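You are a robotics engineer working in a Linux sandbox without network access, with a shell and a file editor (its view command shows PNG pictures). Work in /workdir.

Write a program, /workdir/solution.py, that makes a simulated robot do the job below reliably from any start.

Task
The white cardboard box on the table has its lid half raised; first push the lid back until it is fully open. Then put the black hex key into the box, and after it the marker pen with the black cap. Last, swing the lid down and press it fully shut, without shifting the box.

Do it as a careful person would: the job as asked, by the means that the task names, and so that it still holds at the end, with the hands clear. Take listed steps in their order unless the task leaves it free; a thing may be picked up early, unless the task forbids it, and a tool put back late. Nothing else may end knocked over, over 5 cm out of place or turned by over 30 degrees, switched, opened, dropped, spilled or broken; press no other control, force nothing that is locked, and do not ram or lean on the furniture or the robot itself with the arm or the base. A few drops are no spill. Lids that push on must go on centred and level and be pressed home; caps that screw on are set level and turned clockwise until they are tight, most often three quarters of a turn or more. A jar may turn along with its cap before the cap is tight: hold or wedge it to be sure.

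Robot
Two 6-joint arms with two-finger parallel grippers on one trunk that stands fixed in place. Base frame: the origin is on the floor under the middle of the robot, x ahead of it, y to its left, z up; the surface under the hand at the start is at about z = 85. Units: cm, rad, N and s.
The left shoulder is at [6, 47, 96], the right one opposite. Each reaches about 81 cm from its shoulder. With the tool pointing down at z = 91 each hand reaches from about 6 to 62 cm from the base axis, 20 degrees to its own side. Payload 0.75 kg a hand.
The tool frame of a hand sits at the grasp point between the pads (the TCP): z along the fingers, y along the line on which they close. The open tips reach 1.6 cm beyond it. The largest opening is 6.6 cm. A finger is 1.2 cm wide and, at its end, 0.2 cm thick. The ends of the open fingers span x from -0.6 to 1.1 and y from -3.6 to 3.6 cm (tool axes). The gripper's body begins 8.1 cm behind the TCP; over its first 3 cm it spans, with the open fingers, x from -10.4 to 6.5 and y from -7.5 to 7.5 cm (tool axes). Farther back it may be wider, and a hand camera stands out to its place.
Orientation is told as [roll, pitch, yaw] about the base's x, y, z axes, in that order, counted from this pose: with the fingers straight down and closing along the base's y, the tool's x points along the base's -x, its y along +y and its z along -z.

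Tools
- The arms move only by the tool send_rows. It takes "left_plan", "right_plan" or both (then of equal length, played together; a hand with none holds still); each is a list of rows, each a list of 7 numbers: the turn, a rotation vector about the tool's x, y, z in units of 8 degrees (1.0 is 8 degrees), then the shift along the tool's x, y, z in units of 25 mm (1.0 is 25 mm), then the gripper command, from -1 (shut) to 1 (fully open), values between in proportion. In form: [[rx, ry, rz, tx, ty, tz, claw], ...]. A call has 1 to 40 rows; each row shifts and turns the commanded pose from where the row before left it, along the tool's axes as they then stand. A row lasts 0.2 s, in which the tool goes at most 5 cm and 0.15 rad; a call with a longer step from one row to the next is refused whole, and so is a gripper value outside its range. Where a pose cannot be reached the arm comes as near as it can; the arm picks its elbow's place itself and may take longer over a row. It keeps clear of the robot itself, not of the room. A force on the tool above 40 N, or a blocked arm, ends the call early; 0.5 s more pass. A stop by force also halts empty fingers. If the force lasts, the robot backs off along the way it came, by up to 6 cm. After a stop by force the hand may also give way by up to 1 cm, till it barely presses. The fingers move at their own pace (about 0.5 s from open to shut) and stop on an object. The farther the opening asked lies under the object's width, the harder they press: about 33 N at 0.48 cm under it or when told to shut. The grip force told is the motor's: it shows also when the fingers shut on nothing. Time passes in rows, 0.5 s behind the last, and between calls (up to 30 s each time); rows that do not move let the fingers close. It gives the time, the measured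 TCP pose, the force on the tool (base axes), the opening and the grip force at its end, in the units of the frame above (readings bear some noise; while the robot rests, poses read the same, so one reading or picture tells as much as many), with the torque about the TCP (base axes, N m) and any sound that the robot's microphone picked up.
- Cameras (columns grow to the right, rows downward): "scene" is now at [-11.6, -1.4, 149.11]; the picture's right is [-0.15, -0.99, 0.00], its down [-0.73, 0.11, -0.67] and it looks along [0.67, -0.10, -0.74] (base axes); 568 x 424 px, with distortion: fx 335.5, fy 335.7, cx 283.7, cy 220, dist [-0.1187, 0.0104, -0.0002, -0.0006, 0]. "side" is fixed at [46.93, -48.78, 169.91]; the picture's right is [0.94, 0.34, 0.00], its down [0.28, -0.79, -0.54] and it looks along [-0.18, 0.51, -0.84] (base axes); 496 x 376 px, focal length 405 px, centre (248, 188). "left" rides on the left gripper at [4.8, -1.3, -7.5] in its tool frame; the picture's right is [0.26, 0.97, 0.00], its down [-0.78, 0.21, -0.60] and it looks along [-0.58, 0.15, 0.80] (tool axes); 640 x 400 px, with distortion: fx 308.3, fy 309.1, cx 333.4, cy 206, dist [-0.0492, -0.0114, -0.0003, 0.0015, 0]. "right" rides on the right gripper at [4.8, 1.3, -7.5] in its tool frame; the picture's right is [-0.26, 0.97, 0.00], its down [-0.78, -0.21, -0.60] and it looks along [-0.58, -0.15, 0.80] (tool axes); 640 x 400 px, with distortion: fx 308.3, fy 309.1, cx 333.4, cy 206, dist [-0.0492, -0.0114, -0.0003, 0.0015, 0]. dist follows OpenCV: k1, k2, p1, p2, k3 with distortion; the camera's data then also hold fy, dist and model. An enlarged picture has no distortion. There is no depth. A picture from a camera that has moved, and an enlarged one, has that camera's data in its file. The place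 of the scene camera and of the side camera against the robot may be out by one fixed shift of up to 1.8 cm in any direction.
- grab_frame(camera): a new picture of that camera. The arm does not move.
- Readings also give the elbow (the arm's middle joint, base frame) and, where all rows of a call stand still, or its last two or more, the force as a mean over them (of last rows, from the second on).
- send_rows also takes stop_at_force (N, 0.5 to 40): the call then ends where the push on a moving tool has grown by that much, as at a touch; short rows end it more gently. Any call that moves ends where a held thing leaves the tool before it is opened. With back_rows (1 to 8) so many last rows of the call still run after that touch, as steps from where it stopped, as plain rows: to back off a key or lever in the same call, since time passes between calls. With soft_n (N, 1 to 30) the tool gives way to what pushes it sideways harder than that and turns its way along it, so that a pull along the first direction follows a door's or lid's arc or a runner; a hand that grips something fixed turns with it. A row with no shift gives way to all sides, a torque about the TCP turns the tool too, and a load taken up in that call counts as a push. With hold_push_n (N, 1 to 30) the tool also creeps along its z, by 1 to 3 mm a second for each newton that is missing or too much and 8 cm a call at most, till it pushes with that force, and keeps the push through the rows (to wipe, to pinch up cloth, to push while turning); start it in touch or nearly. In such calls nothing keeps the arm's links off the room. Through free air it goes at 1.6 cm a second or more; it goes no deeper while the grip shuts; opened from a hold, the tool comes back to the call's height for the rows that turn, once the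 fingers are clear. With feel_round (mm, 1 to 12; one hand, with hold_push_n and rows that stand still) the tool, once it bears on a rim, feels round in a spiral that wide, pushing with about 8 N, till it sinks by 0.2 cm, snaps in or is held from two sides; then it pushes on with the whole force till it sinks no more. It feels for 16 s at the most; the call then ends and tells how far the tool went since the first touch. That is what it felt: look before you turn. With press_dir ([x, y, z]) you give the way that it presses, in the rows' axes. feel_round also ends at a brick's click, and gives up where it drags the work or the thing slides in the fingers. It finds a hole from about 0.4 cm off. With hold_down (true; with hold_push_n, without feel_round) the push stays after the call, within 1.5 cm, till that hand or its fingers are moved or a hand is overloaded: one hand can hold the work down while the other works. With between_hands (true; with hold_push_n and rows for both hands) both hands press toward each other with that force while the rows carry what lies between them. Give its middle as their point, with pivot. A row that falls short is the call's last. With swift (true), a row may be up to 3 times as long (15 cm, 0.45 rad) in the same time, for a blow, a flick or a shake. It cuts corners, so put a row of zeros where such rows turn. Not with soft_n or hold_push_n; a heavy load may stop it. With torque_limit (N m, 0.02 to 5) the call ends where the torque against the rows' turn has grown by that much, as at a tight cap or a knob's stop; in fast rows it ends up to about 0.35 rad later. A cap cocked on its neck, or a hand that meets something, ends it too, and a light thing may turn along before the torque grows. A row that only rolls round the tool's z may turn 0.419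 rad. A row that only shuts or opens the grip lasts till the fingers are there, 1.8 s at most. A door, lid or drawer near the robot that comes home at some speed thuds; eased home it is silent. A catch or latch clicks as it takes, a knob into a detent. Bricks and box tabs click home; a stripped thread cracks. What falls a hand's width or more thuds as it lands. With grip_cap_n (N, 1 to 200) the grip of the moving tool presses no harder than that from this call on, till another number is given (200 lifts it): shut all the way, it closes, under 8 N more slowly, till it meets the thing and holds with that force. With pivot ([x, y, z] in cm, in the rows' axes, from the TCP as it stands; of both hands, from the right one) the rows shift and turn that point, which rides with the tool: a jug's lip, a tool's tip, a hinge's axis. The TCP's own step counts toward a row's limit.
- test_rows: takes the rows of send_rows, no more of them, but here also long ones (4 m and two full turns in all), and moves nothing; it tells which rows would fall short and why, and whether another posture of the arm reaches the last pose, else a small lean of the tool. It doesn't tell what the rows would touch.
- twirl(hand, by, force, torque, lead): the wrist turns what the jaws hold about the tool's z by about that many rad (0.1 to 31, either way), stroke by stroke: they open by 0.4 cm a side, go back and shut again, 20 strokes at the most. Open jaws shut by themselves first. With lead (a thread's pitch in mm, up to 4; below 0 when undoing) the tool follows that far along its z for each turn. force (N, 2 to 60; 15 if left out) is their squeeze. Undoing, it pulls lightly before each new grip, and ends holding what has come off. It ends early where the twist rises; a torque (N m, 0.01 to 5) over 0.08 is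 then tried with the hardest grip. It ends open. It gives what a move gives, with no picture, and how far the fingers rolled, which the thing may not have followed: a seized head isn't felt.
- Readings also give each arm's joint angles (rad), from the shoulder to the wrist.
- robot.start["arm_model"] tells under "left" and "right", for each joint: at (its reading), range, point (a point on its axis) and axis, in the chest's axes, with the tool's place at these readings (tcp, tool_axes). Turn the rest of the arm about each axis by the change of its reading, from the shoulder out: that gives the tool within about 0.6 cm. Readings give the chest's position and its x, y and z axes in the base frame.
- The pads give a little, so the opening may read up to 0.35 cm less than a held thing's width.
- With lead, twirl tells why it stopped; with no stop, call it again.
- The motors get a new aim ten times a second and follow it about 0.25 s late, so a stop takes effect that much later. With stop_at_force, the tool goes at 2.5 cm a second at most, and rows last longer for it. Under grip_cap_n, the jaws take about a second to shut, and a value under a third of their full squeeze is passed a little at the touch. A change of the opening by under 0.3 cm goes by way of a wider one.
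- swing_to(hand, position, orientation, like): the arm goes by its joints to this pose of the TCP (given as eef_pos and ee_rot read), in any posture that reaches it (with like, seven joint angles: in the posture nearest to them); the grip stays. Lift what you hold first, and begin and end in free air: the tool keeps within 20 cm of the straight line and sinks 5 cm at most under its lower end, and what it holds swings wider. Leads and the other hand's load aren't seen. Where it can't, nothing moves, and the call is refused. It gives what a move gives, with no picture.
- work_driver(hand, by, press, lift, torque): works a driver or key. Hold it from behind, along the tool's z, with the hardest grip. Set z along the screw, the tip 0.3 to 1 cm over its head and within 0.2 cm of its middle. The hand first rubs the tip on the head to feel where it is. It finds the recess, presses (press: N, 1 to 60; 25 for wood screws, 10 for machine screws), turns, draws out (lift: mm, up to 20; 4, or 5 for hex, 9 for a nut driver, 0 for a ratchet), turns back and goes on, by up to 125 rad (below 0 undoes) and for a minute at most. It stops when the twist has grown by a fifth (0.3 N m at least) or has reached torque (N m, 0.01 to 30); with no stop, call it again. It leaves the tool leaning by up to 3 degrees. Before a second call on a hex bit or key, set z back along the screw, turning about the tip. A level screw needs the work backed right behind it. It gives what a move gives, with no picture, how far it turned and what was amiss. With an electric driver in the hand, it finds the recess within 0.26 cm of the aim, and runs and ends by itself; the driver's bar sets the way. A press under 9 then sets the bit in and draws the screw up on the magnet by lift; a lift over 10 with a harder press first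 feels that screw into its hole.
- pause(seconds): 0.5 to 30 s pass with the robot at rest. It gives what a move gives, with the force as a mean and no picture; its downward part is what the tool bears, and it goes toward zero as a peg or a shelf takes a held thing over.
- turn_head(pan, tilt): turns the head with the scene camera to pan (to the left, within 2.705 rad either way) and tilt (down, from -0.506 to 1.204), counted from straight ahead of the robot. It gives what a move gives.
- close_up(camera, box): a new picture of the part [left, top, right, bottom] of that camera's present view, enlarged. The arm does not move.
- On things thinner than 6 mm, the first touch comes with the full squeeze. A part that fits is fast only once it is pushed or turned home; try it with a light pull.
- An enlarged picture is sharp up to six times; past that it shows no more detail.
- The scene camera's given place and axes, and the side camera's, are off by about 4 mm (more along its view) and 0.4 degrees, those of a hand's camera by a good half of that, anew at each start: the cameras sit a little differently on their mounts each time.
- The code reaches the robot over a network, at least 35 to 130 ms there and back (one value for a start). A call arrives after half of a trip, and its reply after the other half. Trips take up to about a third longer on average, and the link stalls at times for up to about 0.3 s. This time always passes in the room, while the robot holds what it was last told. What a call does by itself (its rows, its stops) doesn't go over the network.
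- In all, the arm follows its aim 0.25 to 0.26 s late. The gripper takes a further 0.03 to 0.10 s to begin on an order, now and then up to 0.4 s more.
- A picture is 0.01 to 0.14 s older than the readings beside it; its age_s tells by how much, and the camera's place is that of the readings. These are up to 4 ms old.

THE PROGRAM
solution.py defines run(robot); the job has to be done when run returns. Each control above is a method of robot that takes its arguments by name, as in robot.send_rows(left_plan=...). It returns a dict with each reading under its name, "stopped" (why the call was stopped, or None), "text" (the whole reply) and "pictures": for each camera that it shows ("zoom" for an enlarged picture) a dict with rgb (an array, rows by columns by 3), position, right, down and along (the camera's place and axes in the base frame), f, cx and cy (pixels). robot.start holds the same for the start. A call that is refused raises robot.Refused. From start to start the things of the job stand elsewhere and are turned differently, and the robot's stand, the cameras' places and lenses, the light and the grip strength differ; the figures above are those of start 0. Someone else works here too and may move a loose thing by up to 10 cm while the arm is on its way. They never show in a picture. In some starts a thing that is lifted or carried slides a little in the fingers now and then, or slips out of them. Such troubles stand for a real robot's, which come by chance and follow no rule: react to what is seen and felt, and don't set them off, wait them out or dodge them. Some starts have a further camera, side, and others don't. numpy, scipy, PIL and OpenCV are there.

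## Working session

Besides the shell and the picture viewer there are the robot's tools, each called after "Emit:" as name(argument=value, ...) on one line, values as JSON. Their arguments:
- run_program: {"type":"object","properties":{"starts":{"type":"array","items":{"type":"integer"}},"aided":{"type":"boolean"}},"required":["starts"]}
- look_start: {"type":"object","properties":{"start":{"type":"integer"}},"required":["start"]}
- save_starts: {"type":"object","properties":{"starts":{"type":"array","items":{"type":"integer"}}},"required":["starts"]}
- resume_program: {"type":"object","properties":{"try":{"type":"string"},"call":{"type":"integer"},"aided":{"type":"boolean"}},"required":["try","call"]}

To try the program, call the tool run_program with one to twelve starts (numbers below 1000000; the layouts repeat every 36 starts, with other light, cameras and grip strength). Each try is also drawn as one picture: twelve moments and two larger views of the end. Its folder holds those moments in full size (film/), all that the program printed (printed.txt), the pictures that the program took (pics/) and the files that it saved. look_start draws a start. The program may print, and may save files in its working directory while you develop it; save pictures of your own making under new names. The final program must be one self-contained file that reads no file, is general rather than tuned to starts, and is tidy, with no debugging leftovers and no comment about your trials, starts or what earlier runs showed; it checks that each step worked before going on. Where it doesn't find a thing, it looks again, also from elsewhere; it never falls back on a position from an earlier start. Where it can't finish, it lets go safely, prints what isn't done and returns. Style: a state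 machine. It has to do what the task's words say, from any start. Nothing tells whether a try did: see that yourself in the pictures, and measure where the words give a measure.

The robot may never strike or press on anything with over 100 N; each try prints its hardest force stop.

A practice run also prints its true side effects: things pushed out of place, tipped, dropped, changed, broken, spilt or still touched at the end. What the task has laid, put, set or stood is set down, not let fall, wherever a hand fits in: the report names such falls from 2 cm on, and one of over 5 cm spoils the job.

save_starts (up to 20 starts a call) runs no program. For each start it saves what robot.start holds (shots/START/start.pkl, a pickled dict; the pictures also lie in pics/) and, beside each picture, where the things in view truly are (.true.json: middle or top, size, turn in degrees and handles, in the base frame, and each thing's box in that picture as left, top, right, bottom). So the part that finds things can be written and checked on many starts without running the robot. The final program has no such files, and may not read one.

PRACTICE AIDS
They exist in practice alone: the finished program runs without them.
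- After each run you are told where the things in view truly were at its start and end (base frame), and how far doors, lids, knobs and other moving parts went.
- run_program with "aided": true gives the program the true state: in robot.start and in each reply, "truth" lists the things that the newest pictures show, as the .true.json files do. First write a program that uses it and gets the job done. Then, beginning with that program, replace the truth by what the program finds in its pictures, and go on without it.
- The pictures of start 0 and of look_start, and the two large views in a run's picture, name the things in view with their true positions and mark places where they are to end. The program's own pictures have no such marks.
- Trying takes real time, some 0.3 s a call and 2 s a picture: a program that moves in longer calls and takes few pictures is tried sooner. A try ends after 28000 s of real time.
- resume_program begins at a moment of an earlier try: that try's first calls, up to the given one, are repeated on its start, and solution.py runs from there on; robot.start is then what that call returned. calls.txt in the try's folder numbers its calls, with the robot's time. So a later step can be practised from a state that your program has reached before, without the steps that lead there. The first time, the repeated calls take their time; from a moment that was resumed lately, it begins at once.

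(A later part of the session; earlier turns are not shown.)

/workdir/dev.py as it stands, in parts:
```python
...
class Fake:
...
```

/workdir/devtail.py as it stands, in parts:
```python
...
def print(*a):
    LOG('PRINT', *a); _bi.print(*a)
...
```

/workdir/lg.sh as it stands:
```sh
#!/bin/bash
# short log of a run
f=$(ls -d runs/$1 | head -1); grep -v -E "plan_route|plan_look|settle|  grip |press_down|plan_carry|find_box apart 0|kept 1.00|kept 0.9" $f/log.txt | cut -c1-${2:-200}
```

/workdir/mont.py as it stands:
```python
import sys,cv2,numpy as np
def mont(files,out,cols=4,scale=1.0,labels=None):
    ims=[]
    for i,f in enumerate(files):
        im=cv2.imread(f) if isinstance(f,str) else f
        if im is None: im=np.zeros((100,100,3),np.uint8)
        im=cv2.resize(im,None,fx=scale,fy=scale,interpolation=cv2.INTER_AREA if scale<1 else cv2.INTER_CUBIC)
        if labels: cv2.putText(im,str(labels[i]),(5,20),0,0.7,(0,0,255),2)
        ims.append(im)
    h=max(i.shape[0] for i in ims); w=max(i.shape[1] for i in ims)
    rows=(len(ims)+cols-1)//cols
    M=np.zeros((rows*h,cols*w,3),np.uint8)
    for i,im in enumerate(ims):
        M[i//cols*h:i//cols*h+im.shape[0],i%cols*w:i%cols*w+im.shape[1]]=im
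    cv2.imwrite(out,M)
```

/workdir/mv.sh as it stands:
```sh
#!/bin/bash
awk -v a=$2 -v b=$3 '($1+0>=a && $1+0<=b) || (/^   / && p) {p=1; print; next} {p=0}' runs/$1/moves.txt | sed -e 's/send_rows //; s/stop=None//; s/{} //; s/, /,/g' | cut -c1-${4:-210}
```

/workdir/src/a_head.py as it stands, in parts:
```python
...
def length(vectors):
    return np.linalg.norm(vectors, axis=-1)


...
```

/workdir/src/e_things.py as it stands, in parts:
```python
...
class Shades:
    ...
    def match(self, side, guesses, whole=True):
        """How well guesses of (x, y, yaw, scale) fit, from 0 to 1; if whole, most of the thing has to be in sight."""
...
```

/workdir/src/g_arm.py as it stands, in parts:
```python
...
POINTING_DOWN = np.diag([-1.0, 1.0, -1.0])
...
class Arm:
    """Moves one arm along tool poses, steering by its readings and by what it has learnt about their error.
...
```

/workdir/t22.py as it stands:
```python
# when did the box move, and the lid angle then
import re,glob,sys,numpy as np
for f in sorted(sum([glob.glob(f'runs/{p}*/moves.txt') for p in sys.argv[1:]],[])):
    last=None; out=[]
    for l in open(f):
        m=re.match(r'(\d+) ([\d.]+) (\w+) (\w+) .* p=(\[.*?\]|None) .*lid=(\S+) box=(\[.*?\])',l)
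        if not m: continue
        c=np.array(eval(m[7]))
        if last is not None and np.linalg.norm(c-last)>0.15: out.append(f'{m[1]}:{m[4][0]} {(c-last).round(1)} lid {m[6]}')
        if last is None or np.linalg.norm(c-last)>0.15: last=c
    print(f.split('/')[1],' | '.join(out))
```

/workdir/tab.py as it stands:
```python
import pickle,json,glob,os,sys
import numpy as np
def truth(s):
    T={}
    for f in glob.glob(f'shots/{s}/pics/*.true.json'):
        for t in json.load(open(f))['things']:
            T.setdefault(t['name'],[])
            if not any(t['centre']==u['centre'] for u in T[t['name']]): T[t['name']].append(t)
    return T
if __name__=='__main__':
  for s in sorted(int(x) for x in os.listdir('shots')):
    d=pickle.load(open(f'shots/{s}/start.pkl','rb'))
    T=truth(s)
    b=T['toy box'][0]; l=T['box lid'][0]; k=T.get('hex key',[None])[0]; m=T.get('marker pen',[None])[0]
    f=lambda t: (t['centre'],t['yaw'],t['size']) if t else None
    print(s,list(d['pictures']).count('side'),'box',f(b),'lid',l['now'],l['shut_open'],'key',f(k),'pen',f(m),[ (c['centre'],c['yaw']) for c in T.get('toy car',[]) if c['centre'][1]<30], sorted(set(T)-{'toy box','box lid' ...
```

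```bash
cd /workdir; python t22.py 031; bash lg.sh 031_start8 160 | grep -v -E "learn|calibrate|next_action|  find " | head -24; bash mv.sh 031_start8 135 176 150 | grep -v grab_frame | sed 's/lid=.*//; s/stop=stopped.*/STOP/'
```

```text
031_start1 
031_start3 
031_start4 630:l [ 0.2 -0.2  0. ] lid -0.0 | 631:l [-0.3  0.3  0. ] lid -0.0
031_start5 54:l [1. 1. 0.] lid 150.0 | 442:l [ 0.2 -0.1  0. ] lid -0.0 | 443:l [-0.5  0.3  0. ] lid -0.0
031_start8 
031_start9 455:l [ 0.1 -0.2  0. ] lid -0.0 | 485:l [-0.3  0.2  0. ] lid -0.0
[  0     0s] start ========== cpu 0
[  8    12s] survey ========== cpu 0
[ 10    12s]   measure_box box [50.2   7.75] yaw 74.4 lid 73.8 | err [-1.1   1.35] -0.6 true lid 74.9 q 0.85 cam [ 0.01 -0.   -0.   -0.   -0.   -0.35] (0.9s)
[ 12    12s]   plan hex key lid 150 rl cost 5.06 grip [ 0.7   0.2  -0.02  2.68] spot [ 37.87 -10.91] (9.4s)
[ 12    12s]   plan hex key lid 74 r'l cost 5.59 grip [0.91 0.29 0.07 2.02] spot [ 41.58 -12.39] (12.0s)
[ 12    12s]   plan marker pen lid 150 rl cost 4.00 grip [ 0.81 -0.04 -0.03  1.38] spot [ 40.35 -12.58] (8.3s)
[ 12    12s]   plan marker pen lid 74 r'l cost 3.91 grip [0.84 0.04 0.   1.06] spot [ 40.24 -11.96] (7.3s)
[ 12    12s] open_lid ========== cpu 40
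[ 12    12s]   plan_stroke right to 135 cost 0.47 open 0.0 n [ 1.34  0.02  1.05 -7.37  9.45  0.42  0.08 -0.23 -0.25] (1.3s)
[ 65   112s] survey ========== cpu 58
[ 74   123s]   measure_box box [50.14  7.74] yaw 74.6 lid 149.7 | err [-1.16  1.34] -0.4 true lid 150.0 q 0.75 cam [ 0. -0. -0.  0.  0.  0.] (0.5s)
[ 76   123s]   plan hex key lid 150 r cost 5.12 grip [ 0.02 -0.65 -0.16  0.54] spot [49.95  8.36] (9.1s)
[ 76   123s] fetch ========== cpu 71
[ 90   156s]   look_for hex key [ 52.62 -28.53] yaw 90 side 1 sc 1.00 | err [-1.73  1.35] -1 z 85.2 (0.2s)
[ 97   166s]   find_again hex key [ 52.53 -28.69] yaw 89 side 1 sc 0.95 | err [-1.82  1.18] -2 z 85.2 (0.0s)
[ 97   166s]   line_up [-0.12  0.    0.   -0.01] (0.1s)
[102   174s]   height right -0.28 (0.0s)
[106   178s]   watch_load marks 740 (0.0s)
[109   182s] set_down ========== cpu 77
[149   221s] PRINT SET_DOWN: the right arm stopped: stopped in row 3 (right hand): the force on the tool passed its limit at 40 N (the readings are from after t
[149   221s] recover ========== cpu 91
[149   221s] retrace right 31 -> 27
[151   223s] PRINT RECOVER: the right arm stopped: stopped in row 4 (right hand): the force on the tool passed its limit at 40 N (the readings are from after th
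[151   223s] recover ========== cpu 91
135 205.5 right rows=3 p=[50.41,-0.3,99.32] r=[-0.084,-0.775,1.209] F=[-18.5,-17.7,-4.5] o=0.38 g=32.5  
138 208.3 right rows=3 p=[50.48,4.17,99.2] r=[-0.058,-0.743,1.189] F=[-21.3,-21.1,-5.8] o=0.38 g=33.0  
141 211.3 right rows=3 p=[50.45,4.13,97.78] r=[-0.051,-0.708,1.171] F=[-11.3,-13.2,-2.9] o=0.38 g=32.7  
142 212.7 right rows=4 p=[50.06,3.93,95.67] r=[-0.026,-0.655,1.169] F=[-9.3,-8.1,0.7] o=0.38 g=33.0  
143 213.8 right rows=3 p=[50.32,3.87,94.2] r=[-0.01,-0.612,1.15] F=[-24.6,-23.8,-5.1] o=0.38 g=32.8  
144 215.0 right rows=3 p=[50.26,3.67,92.89] r=[-0.009,-0.586,1.15] F=[-20.4,-19.5,-3.5] o=0.38 g=32.6  
145 216.2 right rows=3 p=[50.4,3.73,91.36] r=[0.003,-0.534,1.155] F=[-26.2,-25.7,-4.0] o=0.38 g=32.6  
146 217.2 right rows=2 p=[50.29,3.59,90.51] r=[0.014,-0.515,1.143] F=[-25.9,-26.2,-4.1] o=0.38 g=32.8  
147 218.1 right rows=2 p=[50.14,3.62,89.46] r=[0.023,-0.485,1.136] F=[-23.4,-25.4,-3.1] o=0.38 g=33.5  
148 219.5 right rows=4 p=[50.13,3.63,89.46] r=[0.024,-0.484,1.138] F=[-25.1,-26.5,-3.2] o=1.19 g=0.1  
149 221.0 right rows=3 p=[50.04,3.67,88.44] r=[0.03,-0.49,1.133] F=[-6.9,-7.5,-3.2] o=1.19 g=0.0 STOP
150 222.2 right rows=3 p=[49.99,3.63,88.92] r=[0.029,-0.487,1.14] F=[15.9,17.4,-0.1] o=1.19 g=0.0  
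151 223.4 right rows=4 p=[50.13,3.72,90.2] r=[0.017,-0.517,1.148] F=[-24.4,-24.8,-3.8] o=1.19 g=0.1 STOP
152 224.8 right rows=3 p=[50.16,3.6,88.87] r=[0.021,-0.492,1.142] F=[23.1,24.0,2.0] o=1.19 g=0.0  
153 225.9 right rows=5 p=[50.09,3.67,89.84] r=[0.023,-0.511,1.147] F=[-7.3,-9.1,1.4] o=1.19 g=0.0 STOP
154 227.1 right rows=3 p=[50.25,3.5,89.53] r=[0.019,-0.497,1.138] F=[3.7,2.8,-0.8] o=1.19 g=0.1  
155 228.2 right rows=4 p=[50.09,3.6,89.78] r=[0.021,-0.517,1.144] F=[-23.0,-24.2,-2.5] o=1.19 g=0.2 STOP
156 229.4 right rows=3 p=[50.19,3.53,89.31] r=[0.021,-0.494,1.143] F=[20.0,20.8,1.9] o=1.19 g=0.0  
157 230.4 right rows=5 p=[50.11,3.51,88.79] r=[0.023,-0.496,1.142] F=[-6.7,-6.4,0.0] o=1.19 g=0.0 STOP
158 231.6 right rows=3 p=[50.14,3.53,89.44] r=[0.021,-0.497,1.141] F=[20.0,20.0,2.5] o=1.19 g=0.1  
159 232.6 right rows=4 p=[50.1,3.54,89.27] r=[0.021,-0.501,1.141] F=[-16.8,-17.2,-3.1] o=1.19 g=0.0 STOP
160 234.0 right rows=3 p=[50.06,3.54,89.05] r=[0.024,-0.497,1.142] F=[16.2,16.5,-1.0] o=1.19 g=0.1  
161 235.2 right rows=5 p=[50.08,3.65,89.97] r=[0.021,-0.515,1.143] F=[-14.1,-13.9,-2.5] o=1.19 g=0.1 STOP
162 236.4 right rows=3 p=[50.23,3.58,89.75] r=[0.016,-0.502,1.147] F=[19.2,19.9,3.5] o=1.19 g=0.1  
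163 237.5 right rows=4 p=[50.03,3.57,89.85] r=[0.021,-0.511,1.143] F=[-25.7,-25.5,-3.7] o=1.19 g=0.0 STOP
164 238.7 right rows=3 p=[50.16,3.63,89.84] r=[0.019,-0.506,1.146] F=[15.9,15.0,3.1] o=1.19 g=0.0  
165 239.9 right rows=4 p=[50.06,3.65,90.27] r=[0.017,-0.525,1.147] F=[-23.6,-25.3,-3.8] o=1.19 g=0.0 STOP
166 241.2 right rows=3 p=[50.23,3.54,89.81] r=[0.019,-0.496,1.14] F=[1.4,0.6,3.0] o=1.19 g=0.0  
167 242.6 right rows=3 p=[50.14,3.73,89.68] r=[0.019,-0.515,1.145] F=[-23.9,-24.5,-3.5] o=1.19 g=0.1 STOP
168 243.8 right rows=3 p=[50.26,3.6,89.48] r=[0.019,-0.499,1.14] F=[20.4,21.3,1.7] o=1.19 g=0.0  
169 244.8 right rows=4 p=[50.05,3.58,89.49] r=[0.021,-0.508,1.143] F=[-21.9,-23.0,-4.0] o=1.19 g=0.0 STOP
170 246.0 right rows=3 p=[50.29,3.66,89.71] r=[0.018,-0.504,1.14] F=[13.1,13.7,3.1] o=1.19 g=0.0  
171 247.2 right rows=4 p=[50.12,3.64,89.79] r=[0.019,-0.512,1.143] F=[-24.9,-24.8,-3.3] o=1.19 g=0.0 STOP
172 248.3 right rows=3 p=[50.22,3.64,89.29] r=[0.017,-0.503,1.145] F=[20.2,21.3,2.7] o=1.19 g=0.0  
173 249.6 right rows=5 p=[50.1,3.67,90.1] r=[0.019,-0.517,1.145] F=[-19.5,-20.4,-3.0] o=1.19 g=0.1 STOP
174 250.8 right rows=3 p=[50.23,3.61,89.35] r=[0.017,-0.501,1.145] F=[21.2,20.9,3.1] o=1.19 g=0.0  
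175 252.0 right rows=5 p=[50.05,3.63,89.48] r=[0.025,-0.504,1.142] F=[-21.0,-21.4,-3.9] o=1.19 g=0.1 STOP
176 253.4 right rows=3 p=[50.16,3.58,89.17] r=[0.019,-0.501,1.145] F=[10.9,10.6,-1.9] o=1.19 g=0.1  
```

```bash
cd /workdir && cat > t23.py <<'EOF'
from dev import *
import re
R=Arm(Fake(0),'right').reach; print(R.upper,R.fore,R.hand,R.shoulder)
bins=[40,46,50,53,55,56,57,58,59,60,61]
print('      ',bins)
for f in sorted(sum([glob.glob(f'runs/{p}*/moves.txt') for p in sys.argv[1:]],[])):
    D={'left':[],'right':[]}
    for l in open(f):
        m=re.match(r'(\d+) ([\d.]+) send_rows (\w+) rows=.* p=(\[.*?\]) r=(\[.*?\]) F=(\[.*?\]) o=',l)
        if m:
            p,r,F=np.array(eval(m[4])),eval(m[5]),np.array(eval(m[6])); A=Rotation.from_euler('xyz',r).as_matrix()@POINTING_DOWN
            sh=np.abs(R.shoulder)*(1,1 if m[3]=='left' else -1,1); d=length(p-R.hand*A[:,2]-sh)
            q=np.arccos(np.clip((d*d-R.upper**2-R.fore**2)/(2*R.upper*R.fore),-1,1)); lev=R.upper*R.fore*np.sin(q)/d
            D[m[3]].append((d,length(F),length(F)*lev/100))
    for h,d in D.items():
        d=np.array(d)
        if len(d): print(f.split('/')[1][:11].ljust(11),h[0],' '.join(f"{d[(d[:,0]>=a)&(d[:,0]<b),1].max():3.0f}" if ((d[:,0]>=a)&(d[:,0]<b)).any() else '  .' for a,b in zip(bins,bins[1:])),' max d %.1f'%d[:,0].max(),' tau p90 %.1f max %.1f'%(np.percentile(d[:,2],90),d[:,2].max()), 'far %.1f'%(d[d[:,0]>53,2].max() if (d[:,0]>53).any() else 0))
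EOF
python t23.py 031 027 016 014
```

```text
30.582880832256464 30.003149834642365 19.980993468794292 [  6. -47.  96.]
       [40, 46, 50, 53, 55, 56, 57, 58, 59, 60, 61]
014_start12 l  18  19  22  23  21  22   .   .   .   .  max d 56.2  tau p90 3.5 max 3.7 far 3.2
014_start12 r   9  13  17   .   .   .   .   .   .   .  max d 51.0  tau p90 2.7 max 2.8 far 0.0
014_start16 l  20  20  25  26   .   .   .   .   .   .  max d 54.5  tau p90 3.7 max 4.0 far 3.6
014_start16 r  17  20  22  25  25  29   .   .   .   .  max d 56.6  tau p90 3.2 max 3.7 far 3.3
014_start25 l  17  23  25  29  30  28   .   .   .   .  max d 56.7  tau p90 3.6 max 4.0 far 4.0
014_start25 r  21  22  26  28  25   .   .   .   .   .  max d 55.2  tau p90 3.7 max 4.1 far 3.7
014_start7  l  17  21  19  26  27   .   .   .   .   .  max d 55.5  tau p90 3.6 max 3.8 far 3.4
014_start7  r  10  15  19   .   .   .   .   .   .   .  max d 50.7  tau p90 3.1 max 3.1 far 0.0
016_start11 l  19  22  26  29  29  30  37   .   .   .  max d 57.7  tau p90 3.5 max 4.0 far 3.9
016_start11 r  14  18  22  25  23   .   .   .   .   .  max d 55.2  tau p90 3.2 max 3.4 far 3.4
016_start12 l  16  19  22  26  27  27  33  35   .   .  max d 58.6  tau p90 3.0 max 3.6 far 3.4
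016_start12 r  16  19  22  24  24   .   .   .   .   .  max d 55.6  tau p90 3.1 max 3.4 far 3.4
016_start6  l  17  21  22  26   .   .   .   .   .   .  max d 54.6  tau p90 3.5 max 3.8 far 3.6
016_start6  r  14  17   .   .   .   .   .   .   .   .  max d 49.6  tau p90 2.9 max 3.0 far 0.0
016_start7  l  19  22  25  24  32  33   .   .   .   .  max d 56.5  tau p90 3.6 max 3.9 far 3.8
016_start7  r  18  21  25  26  29  28  29   .   .   .  max d 57.5  tau p90 3.3 max 4.9 far 3.7
027_start13 l  17  21  25  20   .   .   .   .   .   .  max d 53.8  tau p90 3.6 max 3.8 far 2.9
027_start13 r  18  19  23  26  28  29  34  35   .   .  max d 58.2  tau p90 3.2 max 3.8 far 3.5
027_start20 l  16  19  24  25  22   .   .   .   .   .  max d 55.1  tau p90 3.5 max 3.7 far 3.7
027_start20 r  17  18  22  25  22  24  33  28   .   .  max d 58.1  tau p90 3.2 max 3.7 far 3.3
027_start6  l  17  21  25  28  31   .   .   .   .   .  max d 55.9  tau p90 3.5 max 4.0 far 3.9
027_start6  r  19  22  23  27  24   .   .   .   .   .  max d 55.9  tau p90 3.4 max 3.9 far 3.7
027_start7  l  19  22  25  29  31  32   .   .   .   .  max d 56.7  tau p90 3.6 max 3.9 far 3.8
027_start7  r  17  22  25  26  22   .   .   .   .   .  max d 55.7  tau p90 3.5 max 4.9 far 3.6
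031_start1  l  19  22  25  27  30  31  29   .   .   .  max d 57.6  tau p90 3.5 max 3.9 far 3.8
031_start1  r  15  18  21  21   .   .   .   .   .   .  max d 54.7  tau p90 3.1 max 3.4 far 2.9
031_start3  l  17  19  23  25  26  28  11   .   .   .  max d 57.2  tau p90 3.2 max 3.5 far 3.4
031_start3  r  18  21  24  24   .   .   .   .   .   .  max d 53.7  tau p90 3.5 max 4.0 far 3.3
031_start4  l  17  23  26  30  31  33  32   .   .   .  max d 57.5  tau p90 3.6 max 4.1 far 4.1
031_start4  r  18  21  25  22   .   .   .   .   .   .  max d 54.8  tau p90 3.5 max 4.2 far 2.9
031_start5  l  19  22  26  27  31  32  32   .   .   .  max d 57.3  tau p90 3.6 max 3.9 far 3.7
031_start5  r  16  18  20  22   .   .   .   .   .   .  max d 54.6  tau p90 3.0 max 3.4 far 3.1
031_start8  l  13  17   .   .   .   .   .   .   .   .  max d 49.5  tau p90 3.0 max 3.1 far 0.0
031_start8  r  20  22  27  29  30  27  31  36  38   .  max d 59.6  tau p90 3.8 max 4.2 far 3.9
031_start9  l  19  24  27  29  31  28   .   .   .   .  max d 56.4  tau p90 3.7 max 4.3 far 3.9
031_start9  r  17  20  23  21   .   .   .   .   .   .  max d 53.7  tau p90 3.4 max 3.6 far 2.9
```

```bash
cd /workdir && wc -l src/*.py && cat src/a_head.py src/g_arm.py
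```

```text
  125 src/a_head.py
   94 src/b_view.py
  122 src/c_box.py
  233 src/d_fit.py
  138 src/e_things.py
   95 src/f_bench.py
  274 src/g_arm.py
  347 src/h_plan.py
  461 src/k_job.py
 1889 total
"""Opens the box, puts the hex key and then the marker pen into it, and presses the lid shut.

A state machine (Job, at the end) alternates between looking at the table and one short action, so every step is
checked by the look that follows it. Everything is placed in the scene camera's frame; each arm learns how far its
readings are off that frame by looking at the box with its own camera. Units are cm, rad and N.
"""
import copy
import functools
import itertools
from collections import Counter, namedtuple
from enum import Enum

import cv2
import numpy as np
from scipy import ndimage
from scipy.spatial.transform import Rotation

TABLE = 85.0
AHEAD, LEFT, UP = np.eye(3)
IMPOSSIBLE = 10.0
RANDOM = np.random.default_rng(0)


class Trouble(Exception):
    """A step did not go as planned."""


# ---------------------------------------------------------------- geometry

def length(vectors):
    return np.linalg.norm(vectors, axis=-1)


def unit(vectors):
    return vectors / np.maximum(length(vectors), 1e-12)[..., None]


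def dot(first, second):
    return (first * second).sum(axis=-1)


def stack(*parts):
    return np.stack(np.broadcast_arrays(*parts), axis=-1)


def wrap(angle):
    return (angle + np.pi) % (2 * np.pi) - np.pi


def heading(angle):
    return stack(np.cos(angle), np.sin(angle), 0.0)


def rot(vectors):
    vectors = np.asarray(vectors, float)
    return Rotation.from_rotvec(vectors.reshape(-1, 3)).as_matrix().reshape(vectors.shape + (3,))


def about(axis, angles):
    return rot(np.multiply.outer(angles, axis))


def apply(axes, vectors):
    return (axes @ np.asarray(vectors)[..., None])[..., 0]


class Frame:
    """A place with its axes, or a whole array of them."""

    def __init__(self, position, axes):
        self.position, self.axes = np.asarray(position, float), axes

    def __getitem__(self, index):
        return Frame(self.position[index], self.axes[index])

    def __matmul__(self, other):
        return Frame(self.position + apply(self.axes, other.position), self.axes @ other.axes)

    def inverse(self):
        back = self.axes.swapaxes(-1, -2)
        return Frame(-apply(back, self.position), back)

    def shifted(self, shift):
        return Frame(self.position + shift, self.axes)

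    def to_world(self, points):
        return points @ self.axes.swapaxes(-1, -2) + self.position[..., None, :]

    def to_local(self, points):
        return (points - self.position[..., None, :]) @ self.axes


def strain(value, least, ample, weight=1.0):
    """A cost that fades as a margin grows from the least to an ample one, and soars short of the least."""
    share = (value - least) / (ample - least)
    return weight * np.exp(-3 * np.maximum(share, 0)) + 40 * np.maximum(-share, 0)


def optimise(cost, bounds, count, seed=(), rounds=14):
    """The cheapest numbers within bounds, and their cost.

    Many numbers are drawn at random, some of them beginning with the seed. The best ones each start a line that is
    refined by ever finer changes, while the worse lines die out.
    """
    def rate(pool):
        flat = pool.reshape(-1, len(low))
        return np.concatenate([cost(part) for part in np.array_split(flat, 1 + len(flat) // 250)]).reshape(pool.shape[:-1])

    low, high = np.array(bounds, float).T
    pool = RANDOM.uniform(low, high, (count, len(low)))
    pool[:1 if len(seed) == len(low) else count // 8, :len(seed)] = seed
    pool = np.clip(pool, low, high)
    costs = rate(pool)
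    for step in range(rounds):
        lines = np.argsort(costs)[:max(2, int(count / 80 * 0.05 ** (step / rounds)))]
        pool, costs = pool[lines], costs[lines]
        shape = (len(lines), count // 6 // len(lines), len(low))
        change = RANDOM.normal(size=shape) * (RANDOM.random(shape) < 0.6) * RANDOM.uniform(0.2, 1.5, (*shape[:2], 1))
        brood = np.clip(pool[:, None] + change * (high - low) * 0.14 * 0.07 ** (step / rounds), low, high)
        ratings = rate(brood)
        best = np.take_along_axis(brood, np.argsort(ratings)[:, :1 + shape[1] // 6, None], axis=1).mean(axis=1) - pool
        blends = np.clip(pool[:, None] + np.array([0, 1, 2, 3.5])[:, None] * best[:, None], low, high)
        brood, ratings = np.hstack([brood, blends]), np.hstack([ratings, rate(blends)])
        pool, costs = brood[np.arange(len(lines)), ratings.argmin(axis=1)], ratings.min(axis=1)
    return pool[costs.argmin()], costs.min()
# ---------------------------------------------------------------- the arms
#
# A tool pose is six numbers: the TCP, a yaw about the vertical, and then a lean of the fingers toward x and y.

POINTING_DOWN = np.diag([-1.0, 1.0, -1.0])
TIP = np.array([0.2, 0.0, 1.6])
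WIDE = 6.6


def tool_frame(poses):
    leaning = rot(stack(poses[..., 5], -poses[..., 4], 0.0))
    return Frame(poses[..., :3], leaning @ about(UP, poses[..., 3]) @ POINTING_DOWN)


def shifted(poses, shift):
    return poses + np.concatenate([shift, np.zeros_like(shift)], axis=-1)


def apart(first, second):
    return length((first - second) * (1, 1, 1, 8, 15, 15))


def between(first, last, count):
    """Evenly spaced poses after the first, up to the last."""
    return first[..., None, :] + (np.arange(1, count + 1) / count)[:, None] * (last - first)[..., None, :]


def finger_balls(opening, side):
    """Balls (x, y, z, radius) that fill one finger, in the tool frame."""
    # Sections along z: least and greatest x, inner and outer face from the pad's plane.
    sections = np.array([(-7.5, -2.1, 2.1, 0.5, 2.7), (-5.0, -2.85, 2.95, 0.45, 2.7),
                         (-3.3, -2.2, 2.4, 0.3, 2.4), (1.6, -0.35, 0.75, 0.0, 0.2)])
    balls = []
    for z in (1.48, 1.1, 0.6, 0.0, -0.7, -1.5, -2.4, -3.3, -4.2, -5.1, -6.5):
        low, high, inner, outer = (np.interp(z, sections[:, 0], sections[:, k]) for k in range(1, 5))
        radius = min((outer - inner) / 2, 0.7)
        for y in (inner + radius, outer - radius) if outer - inner > 1.6 else ((inner + outer) / 2,):
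            for x in np.linspace(low + radius, high - radius, 2 if z > -1 else 3):
                balls.append((x, side * (opening / 2 + y), z, radius))
    return np.array(balls)


def body_balls():
    """Balls that fill the rail, the cameras and the wrist, in the tool frame."""
    rail = [(x, y, -8.5, 1.0) for x in (-1.3, 1.3) for y in np.linspace(-6.6, 6.6, 10)]
    cameras = [(5.2, y, -8.6, 1.25) for y in (-1.3, 1.3)] + [(3.2, 0, -8.7, 1.2), (-3.3, 0, -9.6, 1.4)]
    cameras += [(-5.3, 0, -11.5, 1.8), (-8.0, -0.8, -11.3, 2.5), (-8.0, 0.8, -11.3, 2.5), (-9.6, 0, -10.0, 1.2)]
    wrist = [(0, y, -9.8, 1.6) for y in (-5.6, 5.6)] + [(-1.0, 0, -11.8, 2.8), (-0.5, 0, -15.5, 3.6), (0, 0, -19.5, 3.8)]
    return np.array(rail + cameras + wrist)


def hand_balls(opening):
    return np.vstack([finger_balls(opening, -1), finger_balls(opening, 1), body_balls()])


class Reach:
    """The geometry of an arm with its elbow up."""

    def __init__(self, model, chest):
        points = np.array(model["point"]) + chest
        self.shoulder = points[1]
        self.upper, self.fore = length(points[3] - points[1]), length(points[5] - points[3])
        self.hand = length(np.array(model["tcp"]) + chest - points[5])
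        self.range = np.array(model["range"])

    def bearing(self, positions):
        return np.arctan2(positions[..., 1] - self.shoulder[1], positions[..., 0] - self.shoulder[0])

    def poses(self, frame):
        """Frames as tool poses, with the yaw that the wrist would take."""
        fingers = frame.axes[..., 2]
        lean = unit(fingers[..., :2]) * np.arccos(np.clip(-fingers[..., 2:], -1, 1))
        upright = rot(stack(-lean[..., 1], lean[..., 0], 0.0)) @ frame.axes @ POINTING_DOWN
        about_right = self.bearing(frame.position - self.hand * fingers) - self.wrist_angles(frame)[2]
        yaw = about_right + wrap(np.arctan2(upright[..., 1, 0], upright[..., 0, 0]) - about_right)
        return np.concatenate([frame.position, yaw[..., None], lean], axis=-1)

    def raised(self, poses, rise, back, lean=0.0, aside=0.0, lean_aside=0.0):
        """Poses lifted, drawn toward the shoulder and leaned away from it, and the like to the side."""
        x, y, _ = np.moveaxis(heading(self.bearing(poses)), -1, 0)
        return poses + stack(-back * x - aside * y, -back * y + aside * x, rise, 0.0,
                             lean * x - lean_aside * y, lean * y + lean_aside * x)

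    def joints(self, frame):
        """The wrist's place, the forearm's direction and the shoulder's level axis."""
        wrist = frame.position - self.hand * frame.axes[..., 2]
        span, bearing = wrist - self.shoulder, self.bearing(wrist)
        distance = length(span)
        cosine = (self.fore ** 2 + distance ** 2 - self.upper ** 2) / (2 * self.fore * distance)
        slope = np.arctan2(length(span[..., :2]), span[..., 2]) + np.arccos(np.clip(cosine, -1, 1))
        fore = np.sin(slope)[..., None] * heading(bearing) + np.cos(slope)[..., None] * UP
        return wrist, fore, heading(bearing + np.pi / 2)

    def wrist_angles(self, frame):
        """The forearm's roll, the wrist's bend and the tool's roll."""
        _, fore, side = self.joints(frame)
        x, y, fingers = np.moveaxis(frame.axes, -1, 0)
        bend_axis = np.cross(fore, fingers)
        return (np.arctan2(dot(np.cross(side, bend_axis), fore), dot(side, bend_axis)),
                np.arccos(np.clip(dot(fore, fingers), -1, 1)), np.arctan2(dot(bend_axis, x), dot(bend_axis, y)))

    def slack(self, path):
        """Room left along paths before the nearest limit, in cm of reach or like amounts of turn."""
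        span = path.position - self.hand * path.axes[..., 2] - self.shoulder
        fore_roll, bend, tool_roll = self.wrist_angles(path)
        turns = [self.range[5, 1] - 0.03 - bend, bend - 0.3, 1.3 - np.abs(fore_roll),
                 self.range[6, 1] - 0.1 - np.abs(np.unwrap(tool_roll))]
        stretch = np.minimum(self.upper + self.fore - 1.0 - length(span), length(span[..., :2]) - 12.0)
        return np.minimum(stretch, 20 * np.min(turns, axis=0))

    def filled(self, frame, balls):
        """Centres and radii of balls that ride on the tool, followed by some along the forearm."""
        wrist, fore, _ = self.joints(frame)
        steps = np.linspace(4.0, self.fore, 7)
        forearm = wrist[..., None, :] - steps[:, None] * fore[..., None, :]
        return np.concatenate([frame.to_world(balls[:, :3]), forearm], axis=-2), np.r_[balls[:, 3], np.full(7, 3.0)]

    def levers(self, frame):
        """How the tool turns with each of the five joint axes, and shifts with the arm's mount (6 by 7)."""
        _, fore, side = self.joints(frame)
        fingers, levers = frame.axes[:, 2], np.zeros((6, 7))
        levers[:3, :5] = np.transpose([UP, side, fore, unit(np.cross(fore, fingers)), fingers])
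        levers[3:5, 5:] = np.eye(2)
        return levers


class Arm:
    """Moves one arm along tool poses, steering by its readings and by what it has learnt about their error.

    The readings tell the TCP's place well, but for the shift of the scene camera's frame, and its turn less well.
    """

    ROW_TURN, ROW_SHIFT = np.radians(8), 2.5
    DOUBT = np.diag(np.array([0.02, 0.03, 0.03, 0.03, 0.025, 1.1, 1.1]) ** 2)
    SCATTER = np.diag(np.array([0.005, 0.005, 0.005, 0.15, 0.15, 0.4]) ** 2)
    NO_LOAD = np.zeros((0, 4))

    def __init__(self, robot, name):
        self.robot, self.name = robot, name
        self.reach = Reach(robot.start["arm_model"][name], np.array(robot.start["chest position"]))
        self.mount = self.reach.shoulder
        self.offsets, self.doubt, self.looks = np.zeros(7), self.DOUBT, 0
        self.claw, self.trail, self.travelled = 1.0, [], 1
        self.load, self.marks, self.dangling = self.NO_LOAD, None, 0
        self.read(robot.start)
        self.eye = View(robot.start["pictures"][name]).carried(self.reading.inverse())

    @functools.cache
    def behind_fingers(self, opening):
        """The part of the camera's picture that shows nothing but the fingers."""
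        fingers = np.vstack([finger_balls(opening, -1), finger_balls(opening, 1)])
        masks = [self.eye.cover(finger[:, :3], finger[:, 3]) for finger in np.split(fingers, 2)]
        return np.any([shrink(grow(mask, 20), 12) for mask in masks], axis=0) | ~self.eye.valid

    def read(self, reply):
        axes = Rotation.from_euler("xyz", reply[self.name + "_ee_rot"]).as_matrix() @ POINTING_DOWN
        self.reading, self.opening = Frame(reply[self.name + "_eef_pos"], axes), reply[self.name + "_opening"]
        self.reply = reply

    @property
    def error(self):
        return self.reach.levers(self.reading) @ self.offsets

    @property
    def frame(self):
        error = self.error
        return Frame(self.reading.position + error[3:], rot(error[:3]) @ self.reading.axes)

    @property
    def pose(self):
        return self.reach.poses(self.frame)

    @property
    def parking(self):
        return np.r_[self.mount + (22, 0, 20), 0, 0, 0]

    def uncertainty(self):
        """Standard deviations of the tool's turn and shift."""
        levers = self.reach.levers(self.frame)
        return np.sqrt(np.diag(levers @ (self.doubt + 0.06 * self.DOUBT) @ levers.T + self.SCATTER))

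    def learn(self, change, covariance):
        """Takes in a turn and shift of the tool that a picture showed, as offsets of the joints and the mount."""
        levers = self.reach.levers(self.frame)
        doubt = self.doubt + 0.03 * self.DOUBT
        gain = doubt @ levers.T @ np.linalg.inv(levers @ doubt @ levers.T + 4 * covariance + self.SCATTER)
        self.offsets, self.doubt = self.offsets + gain @ change, doubt - gain @ levers @ doubt
        self.reach.shoulder = self.mount + self.error[3:]
        self.looks += 1

    def picture(self):
        picture = self.robot.grab_frame(camera=self.name)["pictures"][self.name]
        return View(picture).moved(self.error, self.reading.position)

    def black_parts(self):
        light = self.picture().tones(1.5)[0]
        return (light < np.percentile(light, 85) - 0.9) & ~self.behind_fingers(round(self.opening, 1))

    def watch_load(self):
        """Notes where the camera shows the black parts of the held thing."""
        gripped = self.load[np.abs(self.load[:, 1]) < 0.4]
        marks = self.eye.cover(gripped[:, :3], gripped[:, 3] + 0.4) & self.black_parts()
        self.marks = marks if marks.sum() > 60 else None

    def check_load(self):
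        """If the held thing is no longer where the camera showed it, takes it to hang down by its heavier end."""
        if self.marks is not None and grow(self.black_parts(), 20)[self.marks].mean() < 0.5:
            self.marks, self.dangling = None, 1 if self.load[:, 0].mean() > 0 else -1
            self.load = np.array([(self.dangling * far * np.sin(angle), 0, far * np.cos(angle), 1.5)
                                  for far in (4, 7, 10) for angle in np.linspace(-0.3, 1.2, 6)])
            raise Trouble(f"the thing in the {self.name} hand has slipped")

    def forget_load(self):
        self.load, self.marks, self.dangling = self.NO_LOAD, None, 0

    def send(self, rows, **options):
        rows = [[*map(float, row), self.claw] for row in rows]
        self.read(self.robot.send_rows(**{self.name + "_plan": rows}, **options))
        if self.reply["stopped"]:
            raise Trouble(f"the {self.name} arm stopped: {self.reply['stopped']}")

    def rows_through(self, poses):
        """Rows that lead from where the tool is through these poses."""
        error, frames = self.error, tool_frame(np.vstack([self.pose, poses]))
        axes = rot(-error[:3]) @ frames.axes
        back = axes[:-1].swapaxes(-1, -2)
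        turns = Rotation.from_matrix(back @ axes[1:]).as_rotvec()
        return np.c_[turns / self.ROW_TURN, apply(back, np.diff(frames.position, axis=0)) / self.ROW_SHIFT]

    @staticmethod
    def steps(first, last, pace):
        change = last - first
        turn = (abs(change[3]) + length(change[4:])) / min(0.13, 0.05 + 0.04 * pace)
        return between(first, last, max(1, int(np.ceil(max(length(change[:3]) / pace, turn)))))

    def follow(self, waypoints, pace=0.6, rows=3):
        """Goes through the waypoints at this many cm a row, making up for its lag every so many rows."""
        corners = np.vstack([self.pose, waypoints])
        path = np.vstack([self.steps(first, last, pace) for first, last in zip(corners, corners[1:])])
        for piece in np.array_split(path, int(np.ceil(len(path) / rows))):
            self.send(self.rows_through(np.vstack([self.steps(self.pose, piece[0], 1.2 * pace), piece[1:]])))
            if length(self.pose[:3] - piece[-1, :3]) > 4.0:
                raise Trouble(f"the {self.name} arm fell short of its path")
        for pose in waypoints:
            been_there = [apart(pose, earlier) < 0.5 for earlier in self.trail] + [True]
            self.trail[been_there.index(True):] = [pose]

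    def retrace(self, keep):
        """Goes back along the trail, its way from the parking place without loops, till so many waypoints are left."""
        self.follow(np.array(self.trail[min(keep, len(self.trail)) - 1:][::-1]), pace=0.8)

    def settle(self, pose, tolerance=0.2):
        """Nudges the tool onto a pose; gives how far off it stays."""
        for _ in range(4):
            miss = pose - self.pose
            if length(miss[:3]) < tolerance and length(miss[3:]) < 0.1 * tolerance + 0.01:
                break
            self.send(self.rows_through(self.steps(self.pose, pose, 0.8)))
        return length(pose[:3] - self.pose[:3])

    def grip(self, opening):
        self.claw = float(np.clip(2 * opening / WIDE - 1, -1, 1))
        if abs(opening - self.opening) > 0.15:
            self.send(np.zeros((4, 6)))

    def press_down(self, force, seconds, sweep=(0, 0)):
        """Creeps straight down until the tool bears with this force, sweeping over the table meanwhile if told to."""
        count = int(5 * seconds)
        row = np.r_[0, 0, 0, np.r_[sweep, 0] @ self.reading.axes / self.ROW_SHIFT / count]
        self.send([row] * count, hold_push_n=force, press_dir=[float(part) for part in -UP @ self.reading.axes])

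    def height(self):
        """How far the lower fingertip is above the table."""
        return height_of(self.frame, hand_balls(self.opening))
```

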